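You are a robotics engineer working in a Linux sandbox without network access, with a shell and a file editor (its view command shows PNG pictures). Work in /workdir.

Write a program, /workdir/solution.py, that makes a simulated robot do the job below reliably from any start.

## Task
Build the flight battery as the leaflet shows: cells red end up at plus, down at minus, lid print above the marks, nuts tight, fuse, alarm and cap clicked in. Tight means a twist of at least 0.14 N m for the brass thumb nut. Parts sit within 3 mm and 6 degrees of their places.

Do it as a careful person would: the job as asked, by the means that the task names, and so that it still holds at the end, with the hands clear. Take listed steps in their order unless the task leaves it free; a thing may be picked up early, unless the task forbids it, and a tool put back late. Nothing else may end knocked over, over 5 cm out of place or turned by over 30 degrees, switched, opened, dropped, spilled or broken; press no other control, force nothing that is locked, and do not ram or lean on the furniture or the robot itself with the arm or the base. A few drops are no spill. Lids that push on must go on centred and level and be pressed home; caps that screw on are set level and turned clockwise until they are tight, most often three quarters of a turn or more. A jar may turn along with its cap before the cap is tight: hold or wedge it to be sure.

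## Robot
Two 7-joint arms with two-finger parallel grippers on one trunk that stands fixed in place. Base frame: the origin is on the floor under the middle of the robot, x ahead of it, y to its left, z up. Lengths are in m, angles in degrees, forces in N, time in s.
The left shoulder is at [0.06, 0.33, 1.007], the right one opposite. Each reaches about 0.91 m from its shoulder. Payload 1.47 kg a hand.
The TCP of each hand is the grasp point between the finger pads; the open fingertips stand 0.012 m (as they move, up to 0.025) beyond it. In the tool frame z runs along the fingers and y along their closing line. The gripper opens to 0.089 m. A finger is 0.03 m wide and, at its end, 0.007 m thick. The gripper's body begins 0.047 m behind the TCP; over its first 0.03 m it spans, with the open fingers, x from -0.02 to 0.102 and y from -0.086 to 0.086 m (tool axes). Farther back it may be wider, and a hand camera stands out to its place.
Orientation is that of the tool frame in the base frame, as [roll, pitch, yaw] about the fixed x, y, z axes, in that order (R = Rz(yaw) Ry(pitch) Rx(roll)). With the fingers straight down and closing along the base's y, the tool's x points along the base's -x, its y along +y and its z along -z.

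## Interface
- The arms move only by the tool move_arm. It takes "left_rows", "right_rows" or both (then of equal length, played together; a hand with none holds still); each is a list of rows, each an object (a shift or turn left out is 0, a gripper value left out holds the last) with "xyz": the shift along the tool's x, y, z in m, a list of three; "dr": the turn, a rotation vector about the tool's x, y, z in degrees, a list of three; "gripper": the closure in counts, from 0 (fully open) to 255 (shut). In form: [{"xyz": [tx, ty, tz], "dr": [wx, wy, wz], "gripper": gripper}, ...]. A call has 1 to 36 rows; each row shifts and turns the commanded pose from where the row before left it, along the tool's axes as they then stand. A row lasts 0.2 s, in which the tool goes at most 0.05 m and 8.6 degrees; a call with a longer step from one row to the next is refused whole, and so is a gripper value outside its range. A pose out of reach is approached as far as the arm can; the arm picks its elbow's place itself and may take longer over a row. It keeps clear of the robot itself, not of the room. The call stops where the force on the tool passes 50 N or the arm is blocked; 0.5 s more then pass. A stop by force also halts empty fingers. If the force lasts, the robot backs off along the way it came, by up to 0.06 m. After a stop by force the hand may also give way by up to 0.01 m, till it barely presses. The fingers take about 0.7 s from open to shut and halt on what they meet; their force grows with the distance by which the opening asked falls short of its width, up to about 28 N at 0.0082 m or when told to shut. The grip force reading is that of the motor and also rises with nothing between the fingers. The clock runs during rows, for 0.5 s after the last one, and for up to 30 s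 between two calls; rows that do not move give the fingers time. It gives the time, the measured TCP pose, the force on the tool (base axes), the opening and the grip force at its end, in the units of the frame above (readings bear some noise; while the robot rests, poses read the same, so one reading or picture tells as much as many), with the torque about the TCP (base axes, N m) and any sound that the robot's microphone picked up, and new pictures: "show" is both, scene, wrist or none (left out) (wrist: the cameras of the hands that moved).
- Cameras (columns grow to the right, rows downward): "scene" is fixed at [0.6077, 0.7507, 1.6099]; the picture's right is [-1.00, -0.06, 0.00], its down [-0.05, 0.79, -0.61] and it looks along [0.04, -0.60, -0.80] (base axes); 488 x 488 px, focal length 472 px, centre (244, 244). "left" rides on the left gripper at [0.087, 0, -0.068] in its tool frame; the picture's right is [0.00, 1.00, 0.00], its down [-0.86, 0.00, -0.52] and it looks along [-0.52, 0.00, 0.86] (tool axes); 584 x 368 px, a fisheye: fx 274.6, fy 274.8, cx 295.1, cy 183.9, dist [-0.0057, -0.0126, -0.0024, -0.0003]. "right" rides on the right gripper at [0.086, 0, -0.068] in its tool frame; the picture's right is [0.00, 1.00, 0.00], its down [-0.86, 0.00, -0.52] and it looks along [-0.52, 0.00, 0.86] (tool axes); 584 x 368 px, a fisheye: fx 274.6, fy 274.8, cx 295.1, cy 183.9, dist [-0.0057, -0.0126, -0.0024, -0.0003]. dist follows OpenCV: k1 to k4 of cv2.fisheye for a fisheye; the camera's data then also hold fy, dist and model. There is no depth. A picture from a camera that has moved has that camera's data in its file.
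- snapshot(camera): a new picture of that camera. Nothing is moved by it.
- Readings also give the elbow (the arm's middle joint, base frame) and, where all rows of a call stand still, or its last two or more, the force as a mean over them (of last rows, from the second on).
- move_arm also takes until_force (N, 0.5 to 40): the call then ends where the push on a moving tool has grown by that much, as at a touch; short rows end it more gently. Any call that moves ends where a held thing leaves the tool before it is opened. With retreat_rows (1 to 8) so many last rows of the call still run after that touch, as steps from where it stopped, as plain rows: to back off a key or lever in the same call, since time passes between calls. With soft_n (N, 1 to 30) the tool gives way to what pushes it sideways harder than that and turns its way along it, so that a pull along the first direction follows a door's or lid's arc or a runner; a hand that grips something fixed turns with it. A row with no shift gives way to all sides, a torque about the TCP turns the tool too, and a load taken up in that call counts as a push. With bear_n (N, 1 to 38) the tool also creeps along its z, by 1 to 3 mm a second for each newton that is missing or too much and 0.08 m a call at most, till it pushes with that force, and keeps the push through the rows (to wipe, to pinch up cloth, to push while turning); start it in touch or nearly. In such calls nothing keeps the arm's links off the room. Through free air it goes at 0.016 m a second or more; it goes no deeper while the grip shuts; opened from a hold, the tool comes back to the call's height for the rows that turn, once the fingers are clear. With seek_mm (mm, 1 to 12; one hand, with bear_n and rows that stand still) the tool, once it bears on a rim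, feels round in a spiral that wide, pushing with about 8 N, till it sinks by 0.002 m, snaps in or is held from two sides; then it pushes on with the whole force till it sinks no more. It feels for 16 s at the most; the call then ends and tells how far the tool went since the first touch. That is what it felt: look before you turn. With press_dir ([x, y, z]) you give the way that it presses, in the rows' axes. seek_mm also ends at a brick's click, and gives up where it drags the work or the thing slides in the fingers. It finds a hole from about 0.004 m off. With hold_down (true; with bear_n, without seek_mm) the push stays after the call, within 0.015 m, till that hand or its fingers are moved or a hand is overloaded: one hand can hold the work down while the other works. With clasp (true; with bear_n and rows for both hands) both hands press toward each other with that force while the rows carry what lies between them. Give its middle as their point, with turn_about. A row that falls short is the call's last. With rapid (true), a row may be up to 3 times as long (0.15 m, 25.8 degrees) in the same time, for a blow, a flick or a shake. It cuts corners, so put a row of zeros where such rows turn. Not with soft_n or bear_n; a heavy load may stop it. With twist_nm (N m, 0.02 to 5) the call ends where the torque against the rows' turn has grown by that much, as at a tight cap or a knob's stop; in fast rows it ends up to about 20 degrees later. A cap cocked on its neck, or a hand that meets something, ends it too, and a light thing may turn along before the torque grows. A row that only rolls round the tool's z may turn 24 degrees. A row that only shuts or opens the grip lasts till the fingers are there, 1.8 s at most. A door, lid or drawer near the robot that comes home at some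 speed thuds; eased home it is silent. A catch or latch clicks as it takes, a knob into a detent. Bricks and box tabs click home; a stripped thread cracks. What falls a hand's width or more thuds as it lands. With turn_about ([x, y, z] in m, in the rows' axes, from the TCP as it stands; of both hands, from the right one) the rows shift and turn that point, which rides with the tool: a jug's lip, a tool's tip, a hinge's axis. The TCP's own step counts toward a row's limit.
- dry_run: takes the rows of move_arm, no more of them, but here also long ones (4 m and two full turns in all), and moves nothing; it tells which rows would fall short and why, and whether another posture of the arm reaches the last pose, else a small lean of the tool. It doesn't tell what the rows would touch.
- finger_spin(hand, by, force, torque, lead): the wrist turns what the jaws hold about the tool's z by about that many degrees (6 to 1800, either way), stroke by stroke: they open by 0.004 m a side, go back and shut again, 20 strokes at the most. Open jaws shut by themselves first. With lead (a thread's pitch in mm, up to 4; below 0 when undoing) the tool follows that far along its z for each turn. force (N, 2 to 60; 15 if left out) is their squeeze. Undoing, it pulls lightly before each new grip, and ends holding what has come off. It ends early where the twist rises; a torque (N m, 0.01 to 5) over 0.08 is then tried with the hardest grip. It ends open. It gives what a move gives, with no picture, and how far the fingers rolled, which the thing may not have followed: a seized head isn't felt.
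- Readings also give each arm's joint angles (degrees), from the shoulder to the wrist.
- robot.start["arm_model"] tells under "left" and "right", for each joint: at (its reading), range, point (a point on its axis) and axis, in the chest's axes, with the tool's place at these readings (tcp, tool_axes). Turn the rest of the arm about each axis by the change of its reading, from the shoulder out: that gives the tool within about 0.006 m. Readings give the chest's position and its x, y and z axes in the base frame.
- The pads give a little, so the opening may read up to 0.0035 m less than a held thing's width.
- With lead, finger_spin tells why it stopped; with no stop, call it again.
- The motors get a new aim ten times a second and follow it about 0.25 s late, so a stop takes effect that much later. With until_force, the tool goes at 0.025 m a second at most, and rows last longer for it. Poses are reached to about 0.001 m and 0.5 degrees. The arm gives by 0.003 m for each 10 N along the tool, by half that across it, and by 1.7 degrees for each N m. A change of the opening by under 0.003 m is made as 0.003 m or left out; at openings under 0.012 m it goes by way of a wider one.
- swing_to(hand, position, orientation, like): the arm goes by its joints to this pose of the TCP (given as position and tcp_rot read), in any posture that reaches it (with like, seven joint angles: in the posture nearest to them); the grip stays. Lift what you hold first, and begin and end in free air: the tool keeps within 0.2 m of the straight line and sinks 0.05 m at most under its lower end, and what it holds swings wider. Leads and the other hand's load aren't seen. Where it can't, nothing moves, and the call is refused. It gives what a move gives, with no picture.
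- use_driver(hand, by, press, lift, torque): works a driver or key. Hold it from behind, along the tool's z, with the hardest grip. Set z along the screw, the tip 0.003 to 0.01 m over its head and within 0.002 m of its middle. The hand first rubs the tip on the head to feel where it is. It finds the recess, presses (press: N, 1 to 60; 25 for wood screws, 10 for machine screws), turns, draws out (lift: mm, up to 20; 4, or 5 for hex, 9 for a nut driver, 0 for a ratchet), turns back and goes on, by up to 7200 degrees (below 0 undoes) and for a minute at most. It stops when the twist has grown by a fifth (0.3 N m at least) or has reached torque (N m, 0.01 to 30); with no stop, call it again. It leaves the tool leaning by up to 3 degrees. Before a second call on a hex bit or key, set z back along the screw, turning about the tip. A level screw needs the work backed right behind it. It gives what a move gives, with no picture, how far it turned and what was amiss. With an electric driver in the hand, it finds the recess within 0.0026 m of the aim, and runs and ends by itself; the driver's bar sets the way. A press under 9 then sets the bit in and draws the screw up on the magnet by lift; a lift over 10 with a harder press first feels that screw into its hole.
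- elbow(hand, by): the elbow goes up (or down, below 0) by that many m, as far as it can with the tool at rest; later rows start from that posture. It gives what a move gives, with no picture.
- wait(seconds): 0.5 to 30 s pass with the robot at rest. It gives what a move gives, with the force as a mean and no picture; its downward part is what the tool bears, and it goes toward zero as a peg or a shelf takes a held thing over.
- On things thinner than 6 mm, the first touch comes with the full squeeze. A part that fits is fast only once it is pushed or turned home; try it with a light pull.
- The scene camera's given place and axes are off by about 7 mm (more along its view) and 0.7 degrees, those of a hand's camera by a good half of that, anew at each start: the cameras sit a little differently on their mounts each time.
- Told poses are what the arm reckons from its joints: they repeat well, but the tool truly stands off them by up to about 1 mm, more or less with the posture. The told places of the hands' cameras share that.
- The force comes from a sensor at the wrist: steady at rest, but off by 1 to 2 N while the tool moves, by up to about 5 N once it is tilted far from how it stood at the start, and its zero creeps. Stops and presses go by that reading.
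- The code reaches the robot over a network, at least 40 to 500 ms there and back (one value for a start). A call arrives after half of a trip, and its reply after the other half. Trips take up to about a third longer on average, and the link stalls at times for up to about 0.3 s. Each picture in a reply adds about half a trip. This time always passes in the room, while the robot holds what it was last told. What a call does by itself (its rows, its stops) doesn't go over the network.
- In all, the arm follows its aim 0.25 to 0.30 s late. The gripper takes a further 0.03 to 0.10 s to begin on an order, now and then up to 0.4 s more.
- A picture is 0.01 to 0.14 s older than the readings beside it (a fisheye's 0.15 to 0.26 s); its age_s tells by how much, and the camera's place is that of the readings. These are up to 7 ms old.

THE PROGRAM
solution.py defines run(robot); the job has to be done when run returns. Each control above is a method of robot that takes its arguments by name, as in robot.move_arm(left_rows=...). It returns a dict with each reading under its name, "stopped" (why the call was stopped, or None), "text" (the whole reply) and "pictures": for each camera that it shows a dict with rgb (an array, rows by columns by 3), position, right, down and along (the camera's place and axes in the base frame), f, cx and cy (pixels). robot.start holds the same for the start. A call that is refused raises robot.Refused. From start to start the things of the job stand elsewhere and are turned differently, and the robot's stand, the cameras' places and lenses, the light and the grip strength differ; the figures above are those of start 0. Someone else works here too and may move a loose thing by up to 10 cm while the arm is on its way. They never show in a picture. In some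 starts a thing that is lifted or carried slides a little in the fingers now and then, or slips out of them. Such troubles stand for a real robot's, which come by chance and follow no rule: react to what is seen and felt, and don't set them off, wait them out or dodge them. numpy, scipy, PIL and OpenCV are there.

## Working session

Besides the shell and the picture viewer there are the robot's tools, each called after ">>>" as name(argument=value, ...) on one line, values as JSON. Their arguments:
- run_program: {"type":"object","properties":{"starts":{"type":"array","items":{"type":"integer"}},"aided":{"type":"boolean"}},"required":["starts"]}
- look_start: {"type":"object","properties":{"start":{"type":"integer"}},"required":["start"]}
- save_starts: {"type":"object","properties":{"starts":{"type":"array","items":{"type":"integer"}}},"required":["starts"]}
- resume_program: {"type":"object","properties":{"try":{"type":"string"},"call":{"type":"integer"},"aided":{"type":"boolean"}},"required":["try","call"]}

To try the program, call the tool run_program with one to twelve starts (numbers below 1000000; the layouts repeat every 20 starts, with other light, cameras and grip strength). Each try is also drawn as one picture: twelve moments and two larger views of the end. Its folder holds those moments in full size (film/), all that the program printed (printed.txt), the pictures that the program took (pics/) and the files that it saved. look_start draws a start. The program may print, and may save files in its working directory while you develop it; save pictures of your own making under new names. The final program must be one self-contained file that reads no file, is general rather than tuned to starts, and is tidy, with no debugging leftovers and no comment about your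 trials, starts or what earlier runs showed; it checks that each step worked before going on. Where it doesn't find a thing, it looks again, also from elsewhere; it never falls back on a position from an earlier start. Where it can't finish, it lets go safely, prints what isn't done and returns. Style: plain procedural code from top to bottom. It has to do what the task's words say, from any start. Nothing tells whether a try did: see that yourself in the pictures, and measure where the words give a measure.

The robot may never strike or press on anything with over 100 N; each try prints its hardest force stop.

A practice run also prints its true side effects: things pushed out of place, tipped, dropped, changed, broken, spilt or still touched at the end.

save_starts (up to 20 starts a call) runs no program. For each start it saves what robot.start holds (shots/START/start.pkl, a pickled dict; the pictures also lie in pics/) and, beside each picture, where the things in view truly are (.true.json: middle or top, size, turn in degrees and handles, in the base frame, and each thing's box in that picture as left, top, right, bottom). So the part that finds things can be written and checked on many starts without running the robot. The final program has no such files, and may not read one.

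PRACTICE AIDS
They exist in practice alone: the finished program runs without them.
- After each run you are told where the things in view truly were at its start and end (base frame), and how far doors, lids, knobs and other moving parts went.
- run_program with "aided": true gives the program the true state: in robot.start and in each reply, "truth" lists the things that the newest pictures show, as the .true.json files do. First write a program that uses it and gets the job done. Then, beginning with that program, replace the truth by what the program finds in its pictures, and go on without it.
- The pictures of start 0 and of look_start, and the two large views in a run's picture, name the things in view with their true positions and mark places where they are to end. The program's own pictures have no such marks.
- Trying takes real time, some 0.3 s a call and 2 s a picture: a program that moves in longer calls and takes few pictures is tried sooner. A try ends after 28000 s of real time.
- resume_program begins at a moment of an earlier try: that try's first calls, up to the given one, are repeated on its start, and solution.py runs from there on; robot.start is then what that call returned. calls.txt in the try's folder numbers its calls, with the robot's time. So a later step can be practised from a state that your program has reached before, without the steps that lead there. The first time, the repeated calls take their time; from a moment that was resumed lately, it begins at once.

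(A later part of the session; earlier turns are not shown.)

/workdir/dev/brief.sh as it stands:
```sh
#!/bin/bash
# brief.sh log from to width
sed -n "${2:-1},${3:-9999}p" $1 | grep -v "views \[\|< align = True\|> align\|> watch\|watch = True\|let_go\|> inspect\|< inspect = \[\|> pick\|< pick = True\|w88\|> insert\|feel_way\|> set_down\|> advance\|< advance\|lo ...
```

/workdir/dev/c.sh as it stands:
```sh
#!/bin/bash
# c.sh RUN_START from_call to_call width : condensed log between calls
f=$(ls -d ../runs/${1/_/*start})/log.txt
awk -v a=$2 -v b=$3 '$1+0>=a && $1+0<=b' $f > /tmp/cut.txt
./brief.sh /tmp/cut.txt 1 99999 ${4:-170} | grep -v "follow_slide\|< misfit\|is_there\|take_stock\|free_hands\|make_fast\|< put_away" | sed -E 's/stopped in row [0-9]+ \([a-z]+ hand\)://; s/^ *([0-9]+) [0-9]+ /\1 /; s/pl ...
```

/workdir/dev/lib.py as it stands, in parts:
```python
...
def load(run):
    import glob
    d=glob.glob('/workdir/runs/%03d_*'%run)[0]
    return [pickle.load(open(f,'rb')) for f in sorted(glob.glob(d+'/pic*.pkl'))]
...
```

```bash
cd /workdir/dev; cat src/g_task.py; cat dbg.py full.sh res.sh build.sh
```

```text
# ---------------------------------------------------------------- the base

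def read_marks(base, views):
    """Which wells are marked plus, from -x on, once the base's pose has the marks toward -y. None if unseen."""
    patch = np.moveaxis(np.mgrid[-7:7.1:1, -21:-20, 3:15.1:1], 0, -1).reshape(-1, 3) * MM
    for view, angle in product(views, (0, 180)):
        pose = base["pose"] @ frame(rotation=turn(Z, angle))
        points = carry(pose, patch + np.outer(WELLS, X)[:, None] * MM)
        eye, pixels = view["camera"][:3, 3], pixels_of(view, points)
        if (unit(eye - pose[:3, 3]) @ pose[:3, 1] < -0.35 and in_picture(view, pixels).all()
                and not blocked(eye, points.reshape(-1, 3), all_but(base) + view["hands"]).any()):
            red, green, _ = np.moveaxis(np.log(sample(view["rgb"], pixels) + 8.0), 2, 0)
            mark = green < np.median(green) - 0.2
            if (mark.mean(1) > 0.04).all():
                base["pose"] = pose
                return list(((red - green - np.median(red - green)) * mark).sum(1) / mark.sum(1) > 0.1)
    return None


def find_marks(robot):
    """Looks at the base's long sides in turn until its marks are read, and begins the pack with it."""
    base, = require(of_kind("base"), "the base is not to be seen")
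    spot = carry(base["pose"], 0.01 * Z)
    for side, hand in product(sorted((base["pose"][:3, 1], -base["pose"][:3, 1]), key=lambda side: side[0]), HANDS):
        marks = spot + 0.023 * side + np.outer(WELLS, base["pose"][:3, 0]) * MM
        park(robot, OTHER[hand])
        if take_viewpoint(robot, hand, viewpoints(hand, spot, 0.18, lambda sights: -8 * sights @ unit(side + 0.7 * Z),
                                                  marks, things)):
            views = pictures(robot, hand)
            require(is_there([base], views, PACK_DOUBT, 0.42), "the base is not where it was")
            if plus := read_marks(base, views):
                base["fitted"] = None
                return plus
    raise Setback("the base's marks are not to be seen")


def site_for(base):
    """The best pose for the base, crosswise in front of the robot where both hands reach all of it,
    and the small parts that lie in the way there."""
    small = [thing for thing in things if is_small(thing)]
    places = resting_places(base, [turn(Z, yaw) for yaw in range(50, 131, 10)],
                            list(product(np.arange(0.56, 0.65, 0.015), np.arange(-0.09, 0.091, 0.015))),
                            0.008, all_but(base, *small))
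    best, site = np.inf, (None, [])
    for pose, room in places:
        cost = np.linalg.norm(pose[:2, 3] - (0.585, 0)) + 0.08 * abs(pose[0, 0]) - min(room, 0.04)
        if cost < best:
            rooms = [gap(base["shape"], pose, cloud_of([thing]), 0.05) for thing in small]
            cost += sum(0.06 if room < 0.028 else 0.05 - room for room in rooms)
            if cost < best:
                best, site = cost, (pose, [thing for thing, room in zip(small, rooms) if room < 0.028])
    return site


def bring_base_near(robot):
    base, = require(of_kind("base"), "the base is not to be seen")
    pose, in_the_way = site_for(base)
    require(pose is not None, "there is no room for the base")
    for thing in in_the_way:
        views = inspect(robot, thing)
        transfer(robot, thing, views, plan_transfer(thing, *staging_choices(thing, Z, pose[:3, 3], 0.17)))
    views, goals = inspect(robot, base), np.array([pose, pose @ frame(rotation=turn(Z, 180))])
    transfer(robot, base, views, plan_transfer(base, goals, np.zeros(2)))
    inspect(robot, base)
    return True


# ---------------------------------------------------------------- the rack

def beyond_reach(spot):
    """How much too far out a place lies for an upright hand."""
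    return max(min(np.linalg.norm((spot - shoulder(hand))[:2]) for hand in HANDS) - 0.68, 0)


def borne_by(rack):
    plate = rack["shape"]["blocks"][0]
    return [thing for thing in all_but(rack)
            if (np.abs(carry(inverse(rack["pose"]), middle_of(thing))) < plate["half"])[:2].all()]


def slide_rack(robot, rack, cost_of):
    """Takes the rack by an empty holder and slides it, with what it bears, by the cheapest shift that is free."""
    riders = borne_by(rack)
    cloud = cloud_of(all_but(rack, *riders))
    margin = min(gap(rack["shape"], rack["pose"], cloud), 0.01) - MM
    shifts = [x * X + y * Y for x, y in product(np.arange(-0.136, 0.137, 0.008), repeat=2)]
    shift = next(shift for shift in sorted(shifts, key=cost_of) if all(
        gap(rack["shape"], shifted(rack["pose"], share * shift), cloud) > margin for share in (1, 0.75, 0.5, 0.25)))
    require(np.linalg.norm(shift) > MM, "there is no room to slide the rack")
    plan = require(plan_transfer(rack, shifted(rack["pose"], shift)[None], np.zeros(1)), "the rack is out of reach")
    grasp(robot, rack, plan, [])
    hand, before = plan["hand"], rack["pose"]
    homes.setdefault("rack", before)
    move(robot, hand, shifted(commanded(hand), shift), pace=5 * MM, until_force=15)
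    for thing in riders:
        thing["pose"] = rack["pose"] @ inverse(before) @ thing["pose"]
    let_go(robot, hand, plan["release"])


def draw_rack_near(robot, panel):
    """Slides the rack nearer if it holds this panel out of an upright hand's reach: a leaning hand would wedge
    the panel in its holder. Gives whether it did."""
    rack, = require(of_kind("rack"), "the rack is not to be seen")
    upright = [thing for thing in borne_by(rack) if thing["kind"] == "panel" and abs(thing["pose"][2, 2]) > 0.95]
    if not any(thing is panel for thing in upright) or beyond_reach(middle_of(panel)) < 6 * MM:
        return False
    slide_rack(robot, rack, lambda shift: np.linalg.norm(shift) + sum(
        5 * beyond_reach(middle_of(thing) + shift) for thing in upright))
    return True


def put_rack_back(robot):
    """Gives whether the rack lies where it did; if not, slides it there."""
    rack, = require(of_kind("rack"), "the rack is not to be seen")
    home = homes.get("rack", rack["pose"])
    if apart(rack["pose"], home) < 0.02:
        return True
    slide_rack(robot, rack, lambda shift: apart(shifted(rack["pose"], shift), home))
    return False


# ---------------------------------------------------------------- fitting

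# How high over its seat a part is set right on its way in, in mm; the last is just over the rim that takes it.
STATIONS = {"cell": (76, 17), "grid": (55,), "link": (10,), "panel": (54,), "lid": (30,), "nut": (18,),
            "fuse": (13,), "alarm": (11,), "cap": (12,)}
# How high over its seat a part stays until it is spun or pressed home.
PROUD = {"nut": 4 * MM, "fuse": 4.5 * MM, "alarm": 2 * MM, "cap": 2 * MM}
PITCH = 0.8 * MM
TIGHT = 0.2  # N m


def seat(kind, host, x, y, z, inverted=False):
    return {"kind": kind, "host": host, "pose": frame(np.array([x, y, z]) * MM, turn(Y, 180 * inverted))}


def seats_of(plus):
    """The parts' places in the leaflet's order, each on the part that takes it."""
    return [*[seat("cell", "base", x, 0, 6 if up else 76, not up) for x, up in zip(WELLS, plus)],
            seat("grid", "base", 0, 0, 71), *[seat("link", "grid", x, 0, 5) for x in WINDOWS],
            *[seat("panel", "base", 0, y, 7) for y in (-16.2, 16.2)], seat("lid", "base", 0, 0, 96),
            *[seat("nut", "lid", x, 0, 12) for x in (-STUD, STUD)],
            *[seat(plug, "lid", x, 0, 20) for plug, x in SOCKETS.items()]]


def over(place, local, height):
    """The pose that high over a seat, for a part whose pose on its host is given."""
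    return shifted(host_of(place)["pose"] @ local, height * Z)


def side_step(place):
    """Where a long part is held while it is set right, so that it does not hide the pack from its hand's camera."""
    across = host_of(place)["pose"][:3, 1]
    if place["kind"] == "panel":
        return across * place["pose"][1, 3]
    return across * np.sign(across[0]) * 0.04 * (place["kind"] in ("grid", "lid"))


def watch(robot, hand, place, local):
    """Brings the other hand's camera to where it sees the held part and its seat from the side."""
    thing, other = holding[hand]["thing"], OTHER[hand]
    height = STATIONS[thing["kind"]][-1] * MM
    lowest = carry(over(place, local, height), thing["shape"]["skin"])
    marks = lowest[lowest[:, 2] < lowest[:, 2].min() + 0.012]
    marks = marks[::max(len(marks) // 30, 1)]
    spot, stand = marks.mean(0) + 0.01 * Z, tool_for(hand, over(place, local, height))
    working = [{**hand_thing(hand), "pose": shifted(stand, shift)} for shift in (side_step(place), 0 * Z, -height * Z)]
    own = unit(((stand @ CAMERA)[:3, 3] - spot) * (1, 1, 0))

    def wish(sights):
        return 3 * np.abs(sights[:, 2] - 0.5) + 5 * (unit(sights * (1, 1, 0)) @ own) ** 2

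    return take_viewpoint(robot, other, viewpoints(other, spot, 0.15 + 0.3 * thing["shape"]["radius"], wish, marks,
                                                   all_but(thing) + working[:1], working))


def follow_studs(views):
    """Moves the pack by what the tips of its studs show, in pictures that have just been measured."""
    before = of_kind("base")[0]["pose"]
    studs, views = new_thing("studs", before), [{**view, "camera": view["refined"]} for view in views]
    (good, count), = measure([[studs]], views, [spread((0.7, 0.7, 0.1), 0.03)], [spread(0.02, 0.01)] * len(views), (3, 2, 2))
    for thing in things:
        if "fitted" in thing and good > 0.4 * count:
            thing["pose"] = studs["pose"] @ inverse(before) @ thing["pose"]


def misfit(thing, goal):
    """How far aside of a goal the worst corner of a thing is."""
    corners = thing["shape"]["corners"]
    return np.linalg.norm((carry(thing["pose"], corners) - carry(goal, corners))[:, :2], axis=1).max()


def align(robot, hands, place, local, height):
    """Measures the held part against the pack, and moves it until it stands right at that height."""
    hand, kind = hands[0], place["kind"]
    thing, grip = holding[hand]["thing"], holding[hand]["grip"]
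    for again in range(4):
        goal = shifted(over(place, local, height), side_step(place))
        if again and misfit(thing, goal) < 1.5 * MM:
            break
        require(not move(robot, hand, tool_for(hand, goal), pace=8 * MM), "the hand met something")
        views = pictures(robot, *hands)
        shares = measure_held(hand, views, [pack_with(host_of(place))], [PACK_DOUBT])
        require(shares[0] > 0.3, f"the {kind} is not to be seen in the fingers")
        require(shares[1] > 0.4, "the pack is not where it was")
        if kind in ("grid", "lid", "nut"):
            follow_studs(views)
        require(hand_room(grip["width"] + 2 * MM, tool_for(hand, over(place, local, 0)), cloud_of(all_but(thing))) > -MM,
                f"the {kind} has slid too far in the fingers")


def offer(robot, hand, place, local):
    """Carries the held part over the pack, high enough to miss it if it has been shifted, and then down to just
    over its seat. Gives the hands whose cameras watch it."""
    thing, heights = holding[hand]["thing"], np.array(STATIONS[place["kind"]]) * MM
    for again in (False, True):
        goal = shifted(over(place, local, heights[0]), side_step(place))
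        extra = max(0.14 - height_of(thing["shape"], goal), 0.02)
        require(any(travel(robot, hand, raised(hand, tool_for(hand, goal), height)) for height in (extra, extra + 0.03, 0.015)),
                "there is no clear way to the pack")
        if again or is_there(pack_with(), pictures(robot, hand), PACK_DOUBT):
            break
        find_pack(look_over_table(robot, 0))
    hands = (hand, OTHER[hand]) if watch(robot, hand, place, local) else (hand,)
    align(robot, hands, place, local, heights[0] + 0.012)
    if len(heights) > 1:
        move(robot, hand, tool_for(hand, over(place, local, heights[0])), pace=5 * MM)
        require(not move(robot, hand, tool_for(hand, over(place, local, heights[1])), pace=4 * MM, until_force=5),
                f"the {place['kind']} met something on its way in")
    return hands


def height_over(thing, place):
    return thing["pose"][2, 3] - over(place, place["pose"], 0)[2, 3]


def has_snapped():
    return any("snap" in sound or "click" in sound for sound in sounds)


def press(robot, hand, home, rim, most):
    """Pushes a plug down, harder step by step, till it snaps in or stays as high as a rim. The arm bends aside
    under the load and would tip the pack, so each step gives way to that. Gives how high over its home the tool got."""
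    aim = commanded(hand)
    unloaded = np.array(note(robot.wait(seconds=0.5))[hand + "_contact_force"])
    for _ in range(40):
        force, height = readings[hand + "_contact_force"] - unloaded, tool(hand)[2, 3] - home
        if has_snapped() or force[2] > (9 if height > rim else most) or height < -2.5 * MM:
            break
        aims[hand], aim = aim, shifted(aim, np.r_[0.25 * force[:2], -1.2] * MM)
        move(robot, hand, aim)
    aims[hand] = aim
    move(robot, hand, tool(hand), pace=3 * MM)
    return height


def lower_in(robot, hands, place, local):
    """Lowers the held part into its place, trying a little aside where it meets a rim."""
    hand, height, rest = hands[0], STATIONS[place["kind"]][-1] * MM, PROUD.get(place["kind"], 0)
    for attempt in range(14):
        if attempt % 2 == 0:
            align(robot, hands, place, local, height)
        aside = turn(Z, 137 * attempt) @ X * 0.45 * MM * np.sqrt(max(attempt - 1, 0) / 2)
        stand = shifted(tool_for(hand, over(place, local, height)), aside)
        move(robot, hand, stand, pace=8 * MM)
        move(robot, hand, shifted(stand, (rest - height - 3 * MM) * Z), pace=max(MM, height / 33), until_force=4)
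        left = height_over(holding[hand]["thing"], place)
        if place["kind"] in SOCKETS:
            left = press(robot, hand, stand[2, 3] - height, rest + 2.3 * MM, 26)
        if left < rest + 2.3 * MM:
            return
        move(robot, hand, stand, pace=4 * MM)
    raise Setback(f"the {place['kind']} does not go in")


def sits(thing, place, views, doubts, proud=0.0):
    """Measures a part that has been let go. Gives whether it stands straight on its seat, or up to so much higher."""
    height = np.clip(height_over(thing, place), 0, proud)
    pack, middle = pack_with(host_of(place)), frame(thing["shape"]["middle"])
    thing["pose"] = over(place, place["pose"], height)
    (good, count), _ = measure([[thing], pack], views, [spread(1.5, 2), PACK_DOUBT], doubts[:len(views)], WIDE_REACHES)
    error = twist_between(over(place, place["pose"], 0) @ middle, thing["pose"] @ middle)
    return (good > 0.4 * count and np.linalg.norm(error[:2]) < 2.5 * MM and np.linalg.norm(error[3:]) < 6 * DEGREE
            and -2.5 * MM < height_over(thing, place) < proud + 2.3 * MM)


def seen_to_sit(robot, thing, place, proud=0.0):
    return sits(thing, place, close_views(robot, thing, 2), [spread(1, 0.3)] * 2, proud)


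# ---------------------------------------------------------------- making fast
< truncated lines 292-320 >
...not tight:
        reply = note(robot.finger_spin(hand=hand, by=min(degrees, 1080), force=15, torque=TIGHT, lead=PITCH / MM))
        degrees -= min(degrees, 1080)
        tight = "rose to the torque" in (reply["stopped"] or "")
    let_go(robot, hand, 0.036)
    require(reached, "the fingers do not get round the nut")
    return tight


def run_down(robot, nut, place):
    """Spins a nut nearly down to the lid, as one tight nut alone would lever the lid's other end up.
    Gives whether it went down."""
    for _ in range(3):
        if height_over(nut, place) > 1.8 * MM:
            spin(robot, nut, place, 360 * (min(height_over(nut, place), PROUD["nut"]) - 0.8 * MM) / PITCH)
            nut["pose"] = over(place, place["pose"], 1.5 * MM)
            require(seen_to_sit(robot, nut, place, PROUD["nut"]), "the nut is not on its stud")
    return height_over(nut, place) < 2.5 * MM


def tighten_nuts(robot):
    one, other = of_kind("nut")
    for nut in (one, other, one):
        require(spin(robot, nut, nut["fitted"], 2160), "a nut does not come tight")
    return all(seen_to_sit(robot, nut, nut["fitted"]) for nut in (one, other))


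def press_home(robot, plug, place):
    """Pushes a plug down with the shut fingertips. Gives whether it snapped in."""
    hand, stand = stand_over(robot, plug, place, plug["shape"]["edges"][0][:, 2].max(), 0)
    home = stand[2, 3] - np.clip(height_over(plug, place), 0, PROUD[plug["kind"]])
    move(robot, hand, stand, pace=1 * MM, until_force=4)
    press(robot, hand, home, np.inf, 36)
    rise(robot, hand, 0.04)
    return has_snapped()


def make_fast(robot, thing, place):
    """Spins or presses home what needs it, and takes the part into the pack."""
    kind = thing["kind"]
    if kind == "nut":
        thing["placed"] = run_down(robot, thing, place)
        require(thing["placed"], "the nut does not take the thread")
    elif kind in SOCKETS:
        thing["placed"] = has_snapped() or press_home(robot, thing, place)
        require(thing["placed"], f"the {kind} does not click in")
        thing["pose"] = over(place, place["pose"], 0)
    thing["fitted"] = place
    return True


# ---------------------------------------------------------------- the job

def insert(robot, plan, place, local):
    """Fits the held part and looks whether it sits."""
    hand, kind = plan["hand"], place["kind"]
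    thing, hands = holding[hand]["thing"], offer(robot, hand, place, local)
    lower_in(robot, hands, place, local)
    let_go(robot, hand, plan["release"])
    require(kind in SOCKETS and has_snapped() or sits(thing, place, pictures(robot, *hands), VIEW_DOUBTS, PROUD.get(kind, 0)),
            f"the {kind} does not sit in its place")


def advance(robot, place):
    """Takes the handiest loose part for a seat and fits it, or sets it where a better grip can be had.
    Gives whether the seat is filled."""
    kind, up, host = place["kind"], place["pose"][2, :3], host_of(place)["pose"]
    loose = require([thing for thing in of_kind(kind) if "fitted" not in thing], f"no loose {kind} is to be seen")
    thing = min(loose, key=lambda thing: angle_between(thing["pose"][2, :3], up) / 100 + middle_of(thing)[0]
                + 0.1 * thing.get("tries", 0) - 9 * over_pack(middle_of(thing)))
    thing["tries"], thing["up"], before = thing.get("tries", 0) + 1, up, thing["pose"]
    if thing.pop("placed", True) and sameness(kind, before, host @ place["pose"]) < 0.012:
        if seen_to_sit(robot, thing, place, PROUD.get(kind, 0)):
            return make_fast(robot, thing, place)
        thing["pose"] = before
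    if kind == "panel" and draw_rack_near(robot, thing):
        return False
    views, goals = inspect(robot, thing), host @ place["pose"] @ symmetries(kind)
    way_in = side_step(place) + (STATIONS[kind][0] + 25) * MM * Z
    if plan := plan_transfer(thing, goals, np.zeros(len(goals)), way_in):
        pick(robot, thing, plan, views)
        insert(robot, plan, place, inverse(host) @ plan["goal"])
        return make_fast(robot, thing, place)
    transfer(robot, thing, views, plan_staging(thing, up, goals, way_in))
    thing["tries"] -= 2
    return False


def free_hands(robot):
    """Sets down what is held and withdraws both arms."""
    for hand in HANDS:
        if hand in holding:
            put_away(robot, hand)
    for hand in HANDS:
        if not is_parked(hand):
            travel(robot, hand, raised(hand, tool(hand), 0.05), False)
    for hand in HANDS * 2:
        park(robot, hand)


def persist(robot, step, *arguments):
    """Repeats a step until it gives its result. After a setback the hands are freed and the table is looked
    over again, each time from a little elsewhere."""
    trouble = None
    shunned.clear()
    for attempt in range(10):
        try:
            if trouble:
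                free_hands(robot)
                take_stock(robot, 0.035 * (attempt % 3 - 1))
                trouble = None
            if result := step(robot, *arguments):
                return result
        except (Setback, robot.Refused) as setback:
            trouble = setback
    raise Setback(trouble or "it does not get any further")


def get_bearings(robot):
    """Finds how the cameras sit, and then what lies on the table."""
    free_hands(robot)
    for hand in HANDS:
        require(hand in mounts or calibrate_camera(robot, hand), f"the {hand} camera does not show its fingers")
    for aside in (0, 0.035, -0.035):
        if any(len(of_kind(kind)) < count for kind, count in STOCK.items()):
            take_stock(robot, aside)
    return True


def build(robot, seats):
    last_nut = [place for place in seats if place["kind"] == "nut"][-1]
    for place in seats:
        if not any(thing.get("fitted") is place for thing in things):
            persist(robot, advance, place)
            if place is last_nut:
                persist(robot, tighten_nuts)
    persist(robot, put_rack_back)


def run(robot):
    note(robot.start)
    try:
        persist(robot, get_bearings)
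        persist(robot, bring_base_near)
        build(robot, seats_of(persist(robot, find_marks)))
    except Setback as setback:
        fitted = [thing["kind"] for thing in pack_parts()]
        missing = [f"{count - fitted.count(kind)} {kind}" for kind, count in STOCK.items()
                   if kind not in BOARDS and fitted.count(kind) < count]
        print(f"Not done: {setback}. Still to fit: {', '.join(missing)}.")
    for _ in range(2):
        try:
            return free_hands(robot)
        except Setback:
            for hand in list(holding):
                feel_way(robot, hand, shifted(tool(hand), -0.2 * Z), 3)
                let_go(robot, hand, min(readings[hand + "_gripper_width"] + 0.012, OPEN))
# development wrapper: tracing, saved pictures with the model's state, checkpoints for resume_program
import os; os.environ['OMP_NUM_THREADS']=os.environ['OPENBLAS_NUM_THREADS']='1'
import sys,pickle,time,shutil,traceback,json,resource
import numpy as np, cv2
cv2.setNumThreads(1)
import prog as P
np.set_printoptions(precision=2,suppress=True,linewidth=200)
G={'calls':0,'depth':0,'view':0,'meas':0,'seats':None}
def log(*a):
    G['f'].write('%4d %4.0f '%(G['calls'],P.readings.get('time',0))+' '*G['depth']+' '.join(str(x) for x in a)+'\n'); G['f'].flush()
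def fmt(x):
    if isinstance(x,dict):
        if 'shape' in x and 'pose' in x:
            R=x['pose'][:3,:3]; return '%s%s up%s yaw%.1f'%(x['kind'],np.round(P.middle_of(x)*1000,1),np.round(R[2],2),np.degrees(np.arctan2(R[1,0],R[0,0])))+(' m%.2f f%.2f'%(x['match'],x['fit']) if 'match' in x else '')
        if 'grip' in x: g=x['grip']; return 'plan(%s c%.1f %s place lean %d open %d/%d)'%(x['hand'],x['cost'],'XYZ'[g['axis'].argmax()],P.angle_between(-(x['goal']@g['pose'])[:3,2],P.Z),x['opening']*1000,x['release']*1000)
        if 'host' in x: return 'seat(%s %s)'%(x['kind'],np.round(x['pose'][:3,3]*1000))
        return '{}'
    if isinstance(x,np.ndarray):
        if x.shape==(4,4): return 'P%s z%s x%s'%(np.round(x[:3,3]*1000,1),np.round(x[:3,2],2),np.round(x[:3,0],2))
        return str(x.tolist() if x.size<7 and x.dtype==int else np.round(x,4).tolist()) if x.size<7 else 'arr'
    if isinstance(x,(list,tuple)): return '['+','.join(fmt(y) for y in x[:7])+']'
    if isinstance(x,(float,np.floating)): return '%.4f'%x
    if isinstance(x,(str,bool,int,np.bool_)) or x is None: return str(x)
    return ''
class Robot:
    def __init__(s,r): s.r=r; s.Refused=r.Refused; s.start=r.start
    def __getattr__(s,n):
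        def call(**kw):
            G['calls']+=1
            try: r=getattr(s.r,n)(**kw)
            except s.r.Refused as e:
                G['calls']-=1; log('REFUSED',n,str(e)[:30],P.joints(kw['hand']).round() if 'like' in kw else '',np.round(kw.get('like',0))); raise
            if n=='swing_to': open('swings.txt','a').write('%s %s %s %s\n'%(kw['hand'] in P.holding,P.joints(kw['hand']).round(),np.round(kw['like']),np.round(r[kw['hand']+'_joint angles'])))
            if n!='snapshot':
                h=kw.get('hand') or ('left' if 'left_rows' in kw else 'right')
                extra=[l for l in r['text'].split('\n') if l and not l.startswith(('left_','right_','chest','time')) and 'joints allow' not in l]
                if r['stopped'] or extra or abs(r[h+'_contact_force'][2])>5 or 'until_force' in kw or 'bear_n' in kw or n=='finger_spin' or 'gripper' in (kw.get(h+'_rows') or [{}])[0]:
                    log('.',n,h,np.round(np.array(r[h+'_position'])*1000,1),'F',r[h+'_contact_force'],'T',r[h+'_wrist_torque'],'w%.1f'%(r[h+'_gripper_width']*1000),(r['stopped'] or '').replace('the force on the tool changed by as much as was asked; the commanded pose now lies on the row\'s line, as far along as the tool got','TOUCH'),' | '.join(extra).replace(r['stopped'] or '@','')[:500])
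            return r
        return call
def strip(t): return {k:v for k,v in t.items() if k!='shape'}
def trace(name,enter=True):
    f=getattr(P,name)
    def g(*a,**k):
        s='%s(%s)'%(name,' '.join(x for x in (fmt(x) for x in a) if x and x not in('{}',) and not x.startswith('[{}')))
        if name in CHECK: checkpoint(name,a)
        if enter: log('>',s)
        G['depth']+=1; t0=time.process_time()
        try: r=f(*a,**k)
        except P.Setback as e:
            if not hasattr(e,'seen'): e.seen=1; log('SETBACK',name,e)
            raise
        finally: G['depth']-=1
        log('<',name if enter else s,'=',fmt(r),'%.0fs'%(time.process_time()-t0) if time.process_time()-t0>2 else '')
        return r
    setattr(P,name,g)
CHECK=('advance','free_hands','insert','bring_base_near','find_marks','tighten_nuts','make_fast')
def checkpoint(name,a):
    shapes=[t.pop('shape') for t in P.things]
    try: pickle.dump({'things':P.things,'holding':P.holding,'mounts':P.mounts,'whites':P.whites,'readings':P.readings,'aims':P.aims,'homes':P.homes,'sounds':P.sounds,'seats':G['seats'],'name':name,'args':a[1:]},open('state%04d.pkl'%G['calls'],'wb'))
    finally:
        for t,s in zip(P.things,shapes): t['shape']=s
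def restore(path):
    s=pickle.load(open(path,'rb'))
    P.things[:]=s['things']
    for t in P.things: t['shape']=P.shape_of(t['kind'])
    for k in('holding','mounts','whites','readings','aims','homes'): getattr(P,k).clear(); getattr(P,k).update(s.get(k,{}))
    G['seats']=s['seats']; return s
def patch():
    pictures,measure,build=P.pictures,P.measure,P.build
    def pics(robot,*hands):
        views=pictures(robot,*hands)
        for v in views:
            G['view']+=1; v['id']=G['view']
            pickle.dump({**{k:x for k,x in v.items() if k not in('rgb','hands')},'png':cv2.imencode('.png',v['rgb'])[1],'hands':[(h['pose'],P.readings[n+'_gripper_width']) for h,n in zip(v['hands'],(v['hand'],P.OTHER[v['hand']]))],'things':[(t['kind'],t['pose']) for t in P.things]},open('view%03d.pkl'%v['id'],'wb'))
        log('views',[(v['id'],v['hand'][0]) for v in views]); return views
    def meas(groups,views,*a,**k):
        caller=sys._getframe(1).f_code.co_name
        if caller in('sharpened',): return measure(groups,views,*a,**k)
        targets=[g[0] for g in groups]
        before=[t['pose'] for t in targets]; r=measure(groups,views,*a,**k); G['meas']+=1
        pickle.dump({'views':[v['id'] for v in views],'targets':[(t['kind'],b,t['pose']) for t,b in zip(targets,before)],'things':[(t['kind'],t['pose']) for t in P.all_but(*targets)],'args':a,'refined':[v['refined'] for v in views],'riders':[[t['kind'] for t in g[1:]] for g in groups]},open('meas%03d.pkl'%G['meas'],'wb'))
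        log('measure#%d'%G['meas'],caller,'; '.join('%s %d/%d d%s r%s'%(t['kind'],*f,(P.middle_of(t)-P.carry(b,t['shape']['middle']))*1000,np.degrees(P.turn_vector(t['pose'][:3,:3]@b[:3,:3].T)).round(1)) for t,b,f in zip(targets,before,r)))
        return r
    def bld(robot,seats): G['seats']=seats; return build(robot,seats)
    P.pictures,P.measure,P.build=pics,meas,bld
    for n in open('/workdir/dev/trace.txt').read().split():
        if hasattr(P,n.lstrip('-')): trace(n.lstrip('-'),not n.startswith('-'))
    travel=P.travel
    def trav(robot,hand,goal,*a):
        r=travel(robot,hand,goal,*a)
        if not r: log('travel FAILED',hand,fmt(goal))
        return r
    P.travel=trav
def run(robot,hook=None):
    G['f']=open('log.txt','w'); shutil.copy('/workdir/dev/prog.py','prog_used.py'); patch(); r=Robot(robot); t0=time.time()
    try:
        if hook: hook(r)
        else: P.run(r)
    except SystemExit: log('exit')
    except Exception: log(traceback.format_exc()); print(traceback.format_exc()[-600:])
    log('END real %.0f cpu %.0f mem %d'%(time.time()-t0,time.process_time(),resource.getrusage(resource.RUSAGE_SELF).ru_maxrss/1000))
def resume(path,fix=None):
    def hook(r):
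        s=restore(path); G['calls']=int(path[-8:-4]); P.note({k:v for k,v in r.start.items() if k!='arm_model'})
        if fix and fix(r,s): return
        if s['name'] in('bring_base_near','find_marks'):
            if s['name']=='bring_base_near': P.persist(r,P.bring_base_near)
            G['seats']=P.seats_of(P.persist(r,P.find_marks))
        elif s['name']=='insert':
            t=P.holding[s['args'][0]['hand']]['thing']; P.insert(r,*s['args']); P.make_fast(r,t,s['args'][1])
        elif s['name']=='free_hands': P.free_hands(r); P.take_stock(r,0)
        elif s['name']=='tighten_nuts': P.persist(r,P.tighten_nuts)
        P.build(r,G['seats']); P.free_hands(r)
    return hook
#!/bin/bash
cd /workdir/dev; ./build.sh
cat > /workdir/solution.py <<EOT
import sys; sys.path.insert(0,'/workdir/dev')
import dbg
def run(robot): dbg.run(robot)
EOT
#!/bin/bash
# res.sh run_dir call : make solution.py resume there
cat > /workdir/solution.py <<EOT
import sys; sys.path.insert(0,'/workdir/dev')
import dbg
def run(robot): dbg.run(robot,dbg.resume('/workdir/runs/$1/state$(printf %04d $2).pkl'))
EOT
#!/bin/sh
cd /workdir/dev && cat src/[a-z]_*.py > prog.py
```

```bash
cd /workdir; sed -n 288,322p dev/src/g_task.py; ls runs/025_start257 | grep -v -E "^(view|meas|state)" ; ls runs/025_start257/film; ls shots | head -50; cat shots/17/pics/*scene.true.json | head -c 1500
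```

```text
    return sits(thing, place, close_views(robot, thing, 2), [spread(1, 0.3)] * 2, proud)


# ---------------------------------------------------------------- making fast

def stand_over(robot, thing, place, height, opening):
    """Brings the handier arm upright over a part that stands in its place. Gives that hand, and the tool pose
    that has the fingertips so high over the part's lower end."""
    along = host_of(place)["pose"][:3, 0]
    heading, spot = np.degrees(np.arctan2(along[1], along[0])), thing["pose"][:3, 3] + (height + 0.07) * Z
    poses = [frame(spot, pointing(heading + angle, 0)) for angle in (0, 180)]
    options = [(strain(angles) + 3 * stretch(hand, pose), hand, pose) for hand, pose in product(HANDS, poses)
               if (angles := posture(hand, pose)) is not None]
    for _, hand, pose in sorted(options, key=lambda option: option[0]):
        park(robot, OTHER[hand])
        set_opening(robot, hand, 0.06)
        if travel(robot, hand, pose):
            proud = np.clip(height_over(thing, place), 0, PROUD[thing["kind"]])
            require(sits(thing, place, pictures(robot, hand), VIEW_DOUBTS, PROUD[thing["kind"]]),
                    f"the {thing['kind']} is not in its place")
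            set_opening(robot, hand, opening)
            stand = frame(over(place, place["pose"], proud + height + tip_at(opening))[:3, 3], pose[:3, :3])
            move(robot, hand, shifted(stand, 0.02 * Z), pace=0.01)
            return hand, stand
    raise Setback("there is no clear way to the pack")


def spin(robot, nut, place, degrees):
    """Spins a nut on its stud by so much at the most. Gives whether it came tight."""
    hand, stand = stand_over(robot, nut, place, 6 * MM, 0.036)
    reached, tight = feel_way(robot, hand, stand) < 2 * MM, False
    aims.pop(hand, None)
    while reached and degrees > 100 and not tight:
        reply = note(robot.finger_spin(hand=hand, by=min(degrees, 1080), force=15, torque=TIGHT, lead=PITCH / MM))
        degrees -= min(degrees, 1080)
calls.txt
film
film.png
log.txt
pics
printed.txt
prog_used.py
solution.py
swings.txt
00_0s.png
01_72s.png
02_155s.png
03_306s.png
04_473s.png
05_804s.png
06_992s.png
07_1359s.png
08_1674s.png
09_2342s.png
10_2755s.png
11_3197s.png
0
1
10
11
12
13
14
15
16
17
18
19
2
3
4
5
6
7
8
9
{"time_s": 0.0, "things": [{"name": "pack base", "centre": [0.656, -0.021, 0.8], "size": [0.198, 0.042, 0.12], "yaw": -89.0, "tilt": 0, "foot_top_z": [0.74, 0.86], "box": [172, 203, 241, 300]}, {"name": "blue cell", "centre": [0.597, 0.431, 0.775], "size": [0.021, 0.021, 0.07], "yaw": 123.0, "tilt": 0, "foot_top_z": [0.74, 0.81], "box": [80, 133, 95, 158]}, {"name": "blue cell", "centre": [0.602, 0.262, 0.783], "size": [0.021, 0.021, 0.07], "yaw": -98.0, "tilt": 180, "foot_top_z": [0.748, 0.818], "box": [112, 170, 126, 195]}, {"name": "blue cell", "centre": [0.728, 0.271, 0.783], "size": [0.021, 0.021, 0.07], "yaw": 85.0, "tilt": 0, "foot_top_z": [0.748, 0.818], "box": [158, 145, 171, 171]}, {"name": "blue cell", "centre":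 [0.675, 0.313, 0.783], "size": [0.021, 0.021, 0.07], "yaw": -98.0, "tilt": 180, "foot_top_z": [0.748, 0.818], "box": [130, 144, 143, 170]}, {"name": "blue cell", "centre": [0.594, 0.203, 0.783], "size": [0.021, 0.021, 0.07], "yaw": -98.0, "tilt": 0, "foot_top_z": [0.748, 0.818], "box": [121, 187, 136, 213]}, {"name": "blue cell", "centre": [0.658, 0.194, 0.783], "size": [0.021, 0.021, 0.07], "yaw": -98.0, "tilt": 180, "foot_top_z": [0.748, 0.818], "box": [149, 177, 162, 203]}, {"name": "side panel", "centre": [0.756, 0.241, 0.793], "size": [0.158, 0.003, 0.089], "yaw": -98.0, "tilt": 1, "foot_top_z": [0.748, 0.837], "box": [165, 124, 195, 187]}, {"name": "side panel", "centre": [0.826, 0.232, 0.793], "size": [0.158, 0.003, 0.089], "yaw": -98.0, "tilt": 1, "
```

View /workdir/runs/025_start257/film.png

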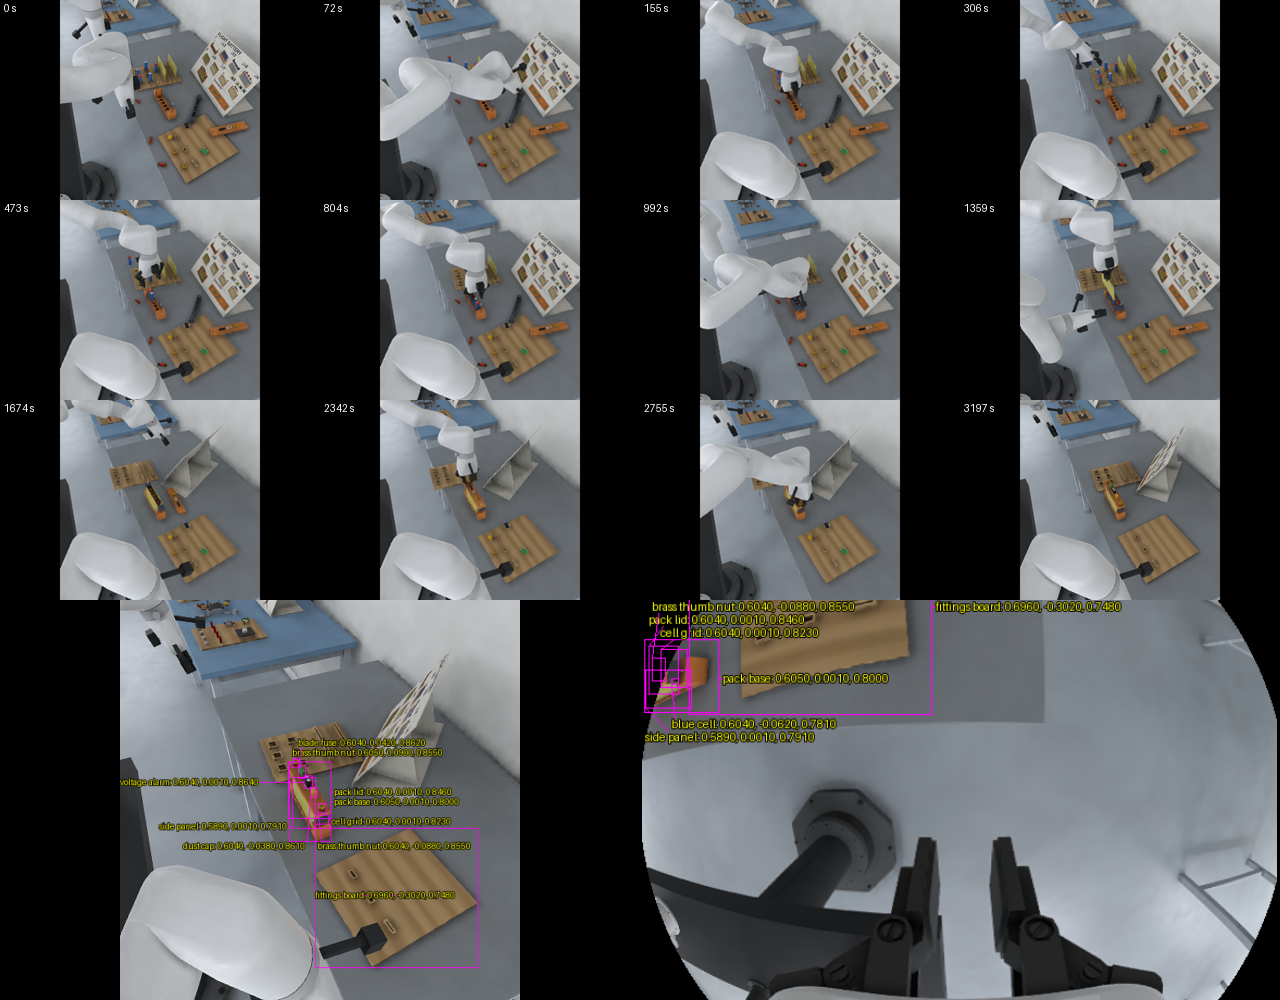

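```bash
cd /workdir; python3 -c "
import json
for n in range(20):
    import glob
    d=json.load(open(glob.glob(f'shots/{n}/pics/*scene.true.json')[0]))
    print(n,[ (t['name'],t['centre'],t['size'],t['yaw']) for t in d['things'] if 'leaf' in t['name'] or 'sheet' in t['name'] or 'card' in t['name']], set(t['name'] for t in d['things']) if n==0 else '')
"
```

```text
0 [] {'blue cell', 'side panel', 'brass thumb nut', 'copper link', 'pack base', 'pack lid', 'cell grid'}
1 [] 
2 [] 
3 [] 
4 [] 
5 [] 
6 [] 
7 [] 
8 [] 
9 [] 
10 [] 
11 [] 
12 [] 
13 [] 
14 [] 
15 [] 
16 [] 
17 [] 
18 [] 
19 [] 
```

```bash
cd /workdir/dev; grep -n "lid" ../runs/025_start257/log.txt | head -5; ./c.sh 025_start257 800 870 190 | head -90; cat ../runs/025_start257/printed.txt | tail -30 | cut -c1-600
```

```text
33:  53   81  < search(lid [0.7, 0.0] 1) = lid[ 883.7 -295.6  754.6] up[-0.05 -0.01  1.  ] yaw-8.5 m0.85 f0.85 
90: 111  205  measure#6 is_there lid 1058/1235 d[ 0.01 -0.1  -0.08] r[ 0. -0.  0.]
133: 140  257   < follow_slide(right) = None 
334: 353  625     < follow_slide(left) = None 
363: 394  696  measure#57 is_there lid 1062/1232 d[ 0.03  0.06 -0.06] r[-0.1 -0.   0. ]ls: cannot access '../runs/025*startstart257': No such file or directory
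awk: fatal: cannot open file `/log.txt' for reading: No such file or directory
```

```bash
cd /workdir/dev; cat c.sh sb.sh; ./c.sh 025_257 745 850 190 | head -90
```

```text
#!/bin/bash
# c.sh RUN_START from_call to_call width : condensed log between calls
f=$(ls -d ../runs/${1/_/*start})/log.txt
awk -v a=$2 -v b=$3 '$1+0>=a && $1+0<=b' $f > /tmp/cut.txt
./brief.sh /tmp/cut.txt 1 99999 ${4:-170} | grep -v "follow_slide\|< misfit\|is_there\|take_stock\|free_hands\|make_fast\|< put_away" | sed -E 's/stopped in row [0-9]+ \([a-z]+ hand\)://; s/^ *([0-9]+) [0-9]+ /\1 /; s/plan_transfer/pt/; s/< sits\(.*\) = /sits /; s/measure#/m/'
#!/bin/bash
# sb.sh RUN : setbacks per start
for d in ../runs/$1*; do echo "== ${d##*/} $(tail -1 $d/log.txt | sed -E 's/ +/ /g') refused $(grep -c REFUSED $d/log.txt)"; grep "SETBACK\|Traceback" $d/log.txt | sed -E 's/^ *([0-9]+) +[0-9]+ +SETBACK /\1 /' | awk '{k=$0; sub(/^[0-9]+ /,"",k); if(k==p){n++} else {if(p!="")printf "%s%s; ",f,(n>1?" x" n:""); f=$0;n=1;p=k}} END{printf "%s%s\n",f,(n>1?" x" n:"")}'; done
747 < pt(panel[737.2 256. 793.2] up[0.01 0. 1.] yaw82.3 arr [0.0,0.0] [-0.0162,-0.0,0.079]) = plan(left c1.5 Y place lean 0 open 19/8) 
751 m126 grasp panel 107/108 d[-0.53 -0.78 0.17] r[-0.3 -0.3 -0.1]
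751 m127 grasp panel 343/409 d[-0.41 -0.07 0.01] r[-0.2 -0.3 -0.1]
752 . left [737.6 255.7 899.6] F [-0.5,-1.2,0.2] w18.6 
754 . left [737.2 255.6 854.6] F [-0.5,-1.5,0.3] w18.6 
755 . left [736.7 255.9 849.4] F [-0.8,-1.0,0.0] w18.6 
756 . left [736.8 255.9 849.6] F [-0.7,-1.0,0.1] w2.7 
773 m129 panel 191/202 d[0.05 0.05 -0.72] r[0.5 0.3 -0.2]; base 334/456 d[-0.4 0.19 -0.21] r[0. 0. 0.]
777 m130 panel 193/212 d[0.07 0.17 -0.16] r[0.1 0.3 -0.2]; base 296/407 d[-0.05 0.33 -0.22] r[0. 0. 0.]
779 . left [589.5 0.8 849.1] F [-1.1,-0.9,0.9] w2.7  TOUCH 
779 < height 0.0005 
780 . left [589.5 0.7 849.4] F [-0.7,-1.2,1.1] w8.0 
784 < height 0.0005 
784 m131 sits panel 157/258 d[-0.68 -0.15 -1.17] r[-0.3 1.3 0.]; base 303/349 d[-0.22 -0.26 0.06] r[0. 0. 0.]
784 < height -0.0012 
784 sits True 
796 < pt(panel[667.7 265.4 792.8] up[-0. 0. 1.] yaw82.2 arr [0.0,0.0] [0.0162,0.0001,0.079]) = plan(left c0.9 Y place lean 0 open 19/8) 
801 m132 grasp panel 108/108 d[0.27 0.37 0.71] r[-0. 0.2 -0.1]
801 m133 grasp panel 452/487 d[0.34 -0.22 0.15] r[-0.1 -0. -0.1]
802 . left [668.8 265.3 899.] F [-0.9,-1.1,0.6] w18.2 
804 . left [667.6 264.7 854.5] F [-0.7,-1.1,1.1] w18.2 
805 . left [667.7 265.7 849.1] F [-0.8,-1.2,0.8] w18.2 
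806 . left [667.7 265.6 849.2] F [-0.9,-1.3,0.8] w2.7 
819 m135 panel 214/232 d[0.06 0.89 -0.85] r[0. -0.1 -0.2]; base 367/502 d[-0.77 0.47 -0.05] r[0. 0. -0.1]
823 m136 panel 217/230 d[0.05 0.4 -0.16] r[0. -0.2 -0.2]; base 368/488 d[-0.04 -0.17 -0.11] r[0. 0. -0.]
827 m137 panel 216/230 d[-0. -0.05 -0.21] r[-0.1 -0.1 -0.2]; base 362/483 d[-0.01 0.24 -0.25] r[0. 0. -0.]
829 . left [621.6 1. 849.2] F [-0.5,-1.1,0.9] w2.7  TOUCH 
829 < height 0.0005 
830 . left [621.6 1. 849.5] F [-0.2,-1.0,1.4] w8.0 
834 < height 0.0005 
834 m138 sits panel 195/258 d[0.41 0.03 -1.] r[0.4 -0.2 0.1]; base 337/420 d[0.09 -0.43 -0.04] r[0. 0. 0.1]
834 < height -0.0010 
834 sits True 
846 < pt(lid[884.1 -295.4 754.7] up[-0.06 -0.01 1.] yaw-8.5 arr [0.0] [0.04,0.0003,0.055]) = None 
846 < pt(lid[884.1 -295.4 754.7] up[-0.06 -0.01 1.] yaw-8.5 arr arr) = plan(right c4.6 Y place lean 35 open 58/58) 
846 < pt(lid[730. 0. 750.] up[0. 0. 1.] yaw90.0 arr [0.0] [0.04,0.0003,0.055]) = None 
846 < pt(lid[884.1 -295.4 754.7] up[-0.06 -0.01 1.] yaw-8.5 arr arr) = plan(right c5.7 Y place lean 35 open 58/58) 
846 < pt(lid[730. -60. 750.] up[0. 0. 1.] yaw90.0 arr [0.0] [0.04,0.0003,0.055]) = plan(right c1.9 Y place lean 5 open 58/58) 
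846 < plan_staging(lid[884.1 -295.4 754.7] up[-0.06 -0.01 1.] yaw-8.5 [0.0,0.0,1.0] arr [0.04,0.0003,0.055]) = plan(right c5.7 Y place lean 35 open 58/58) 
```

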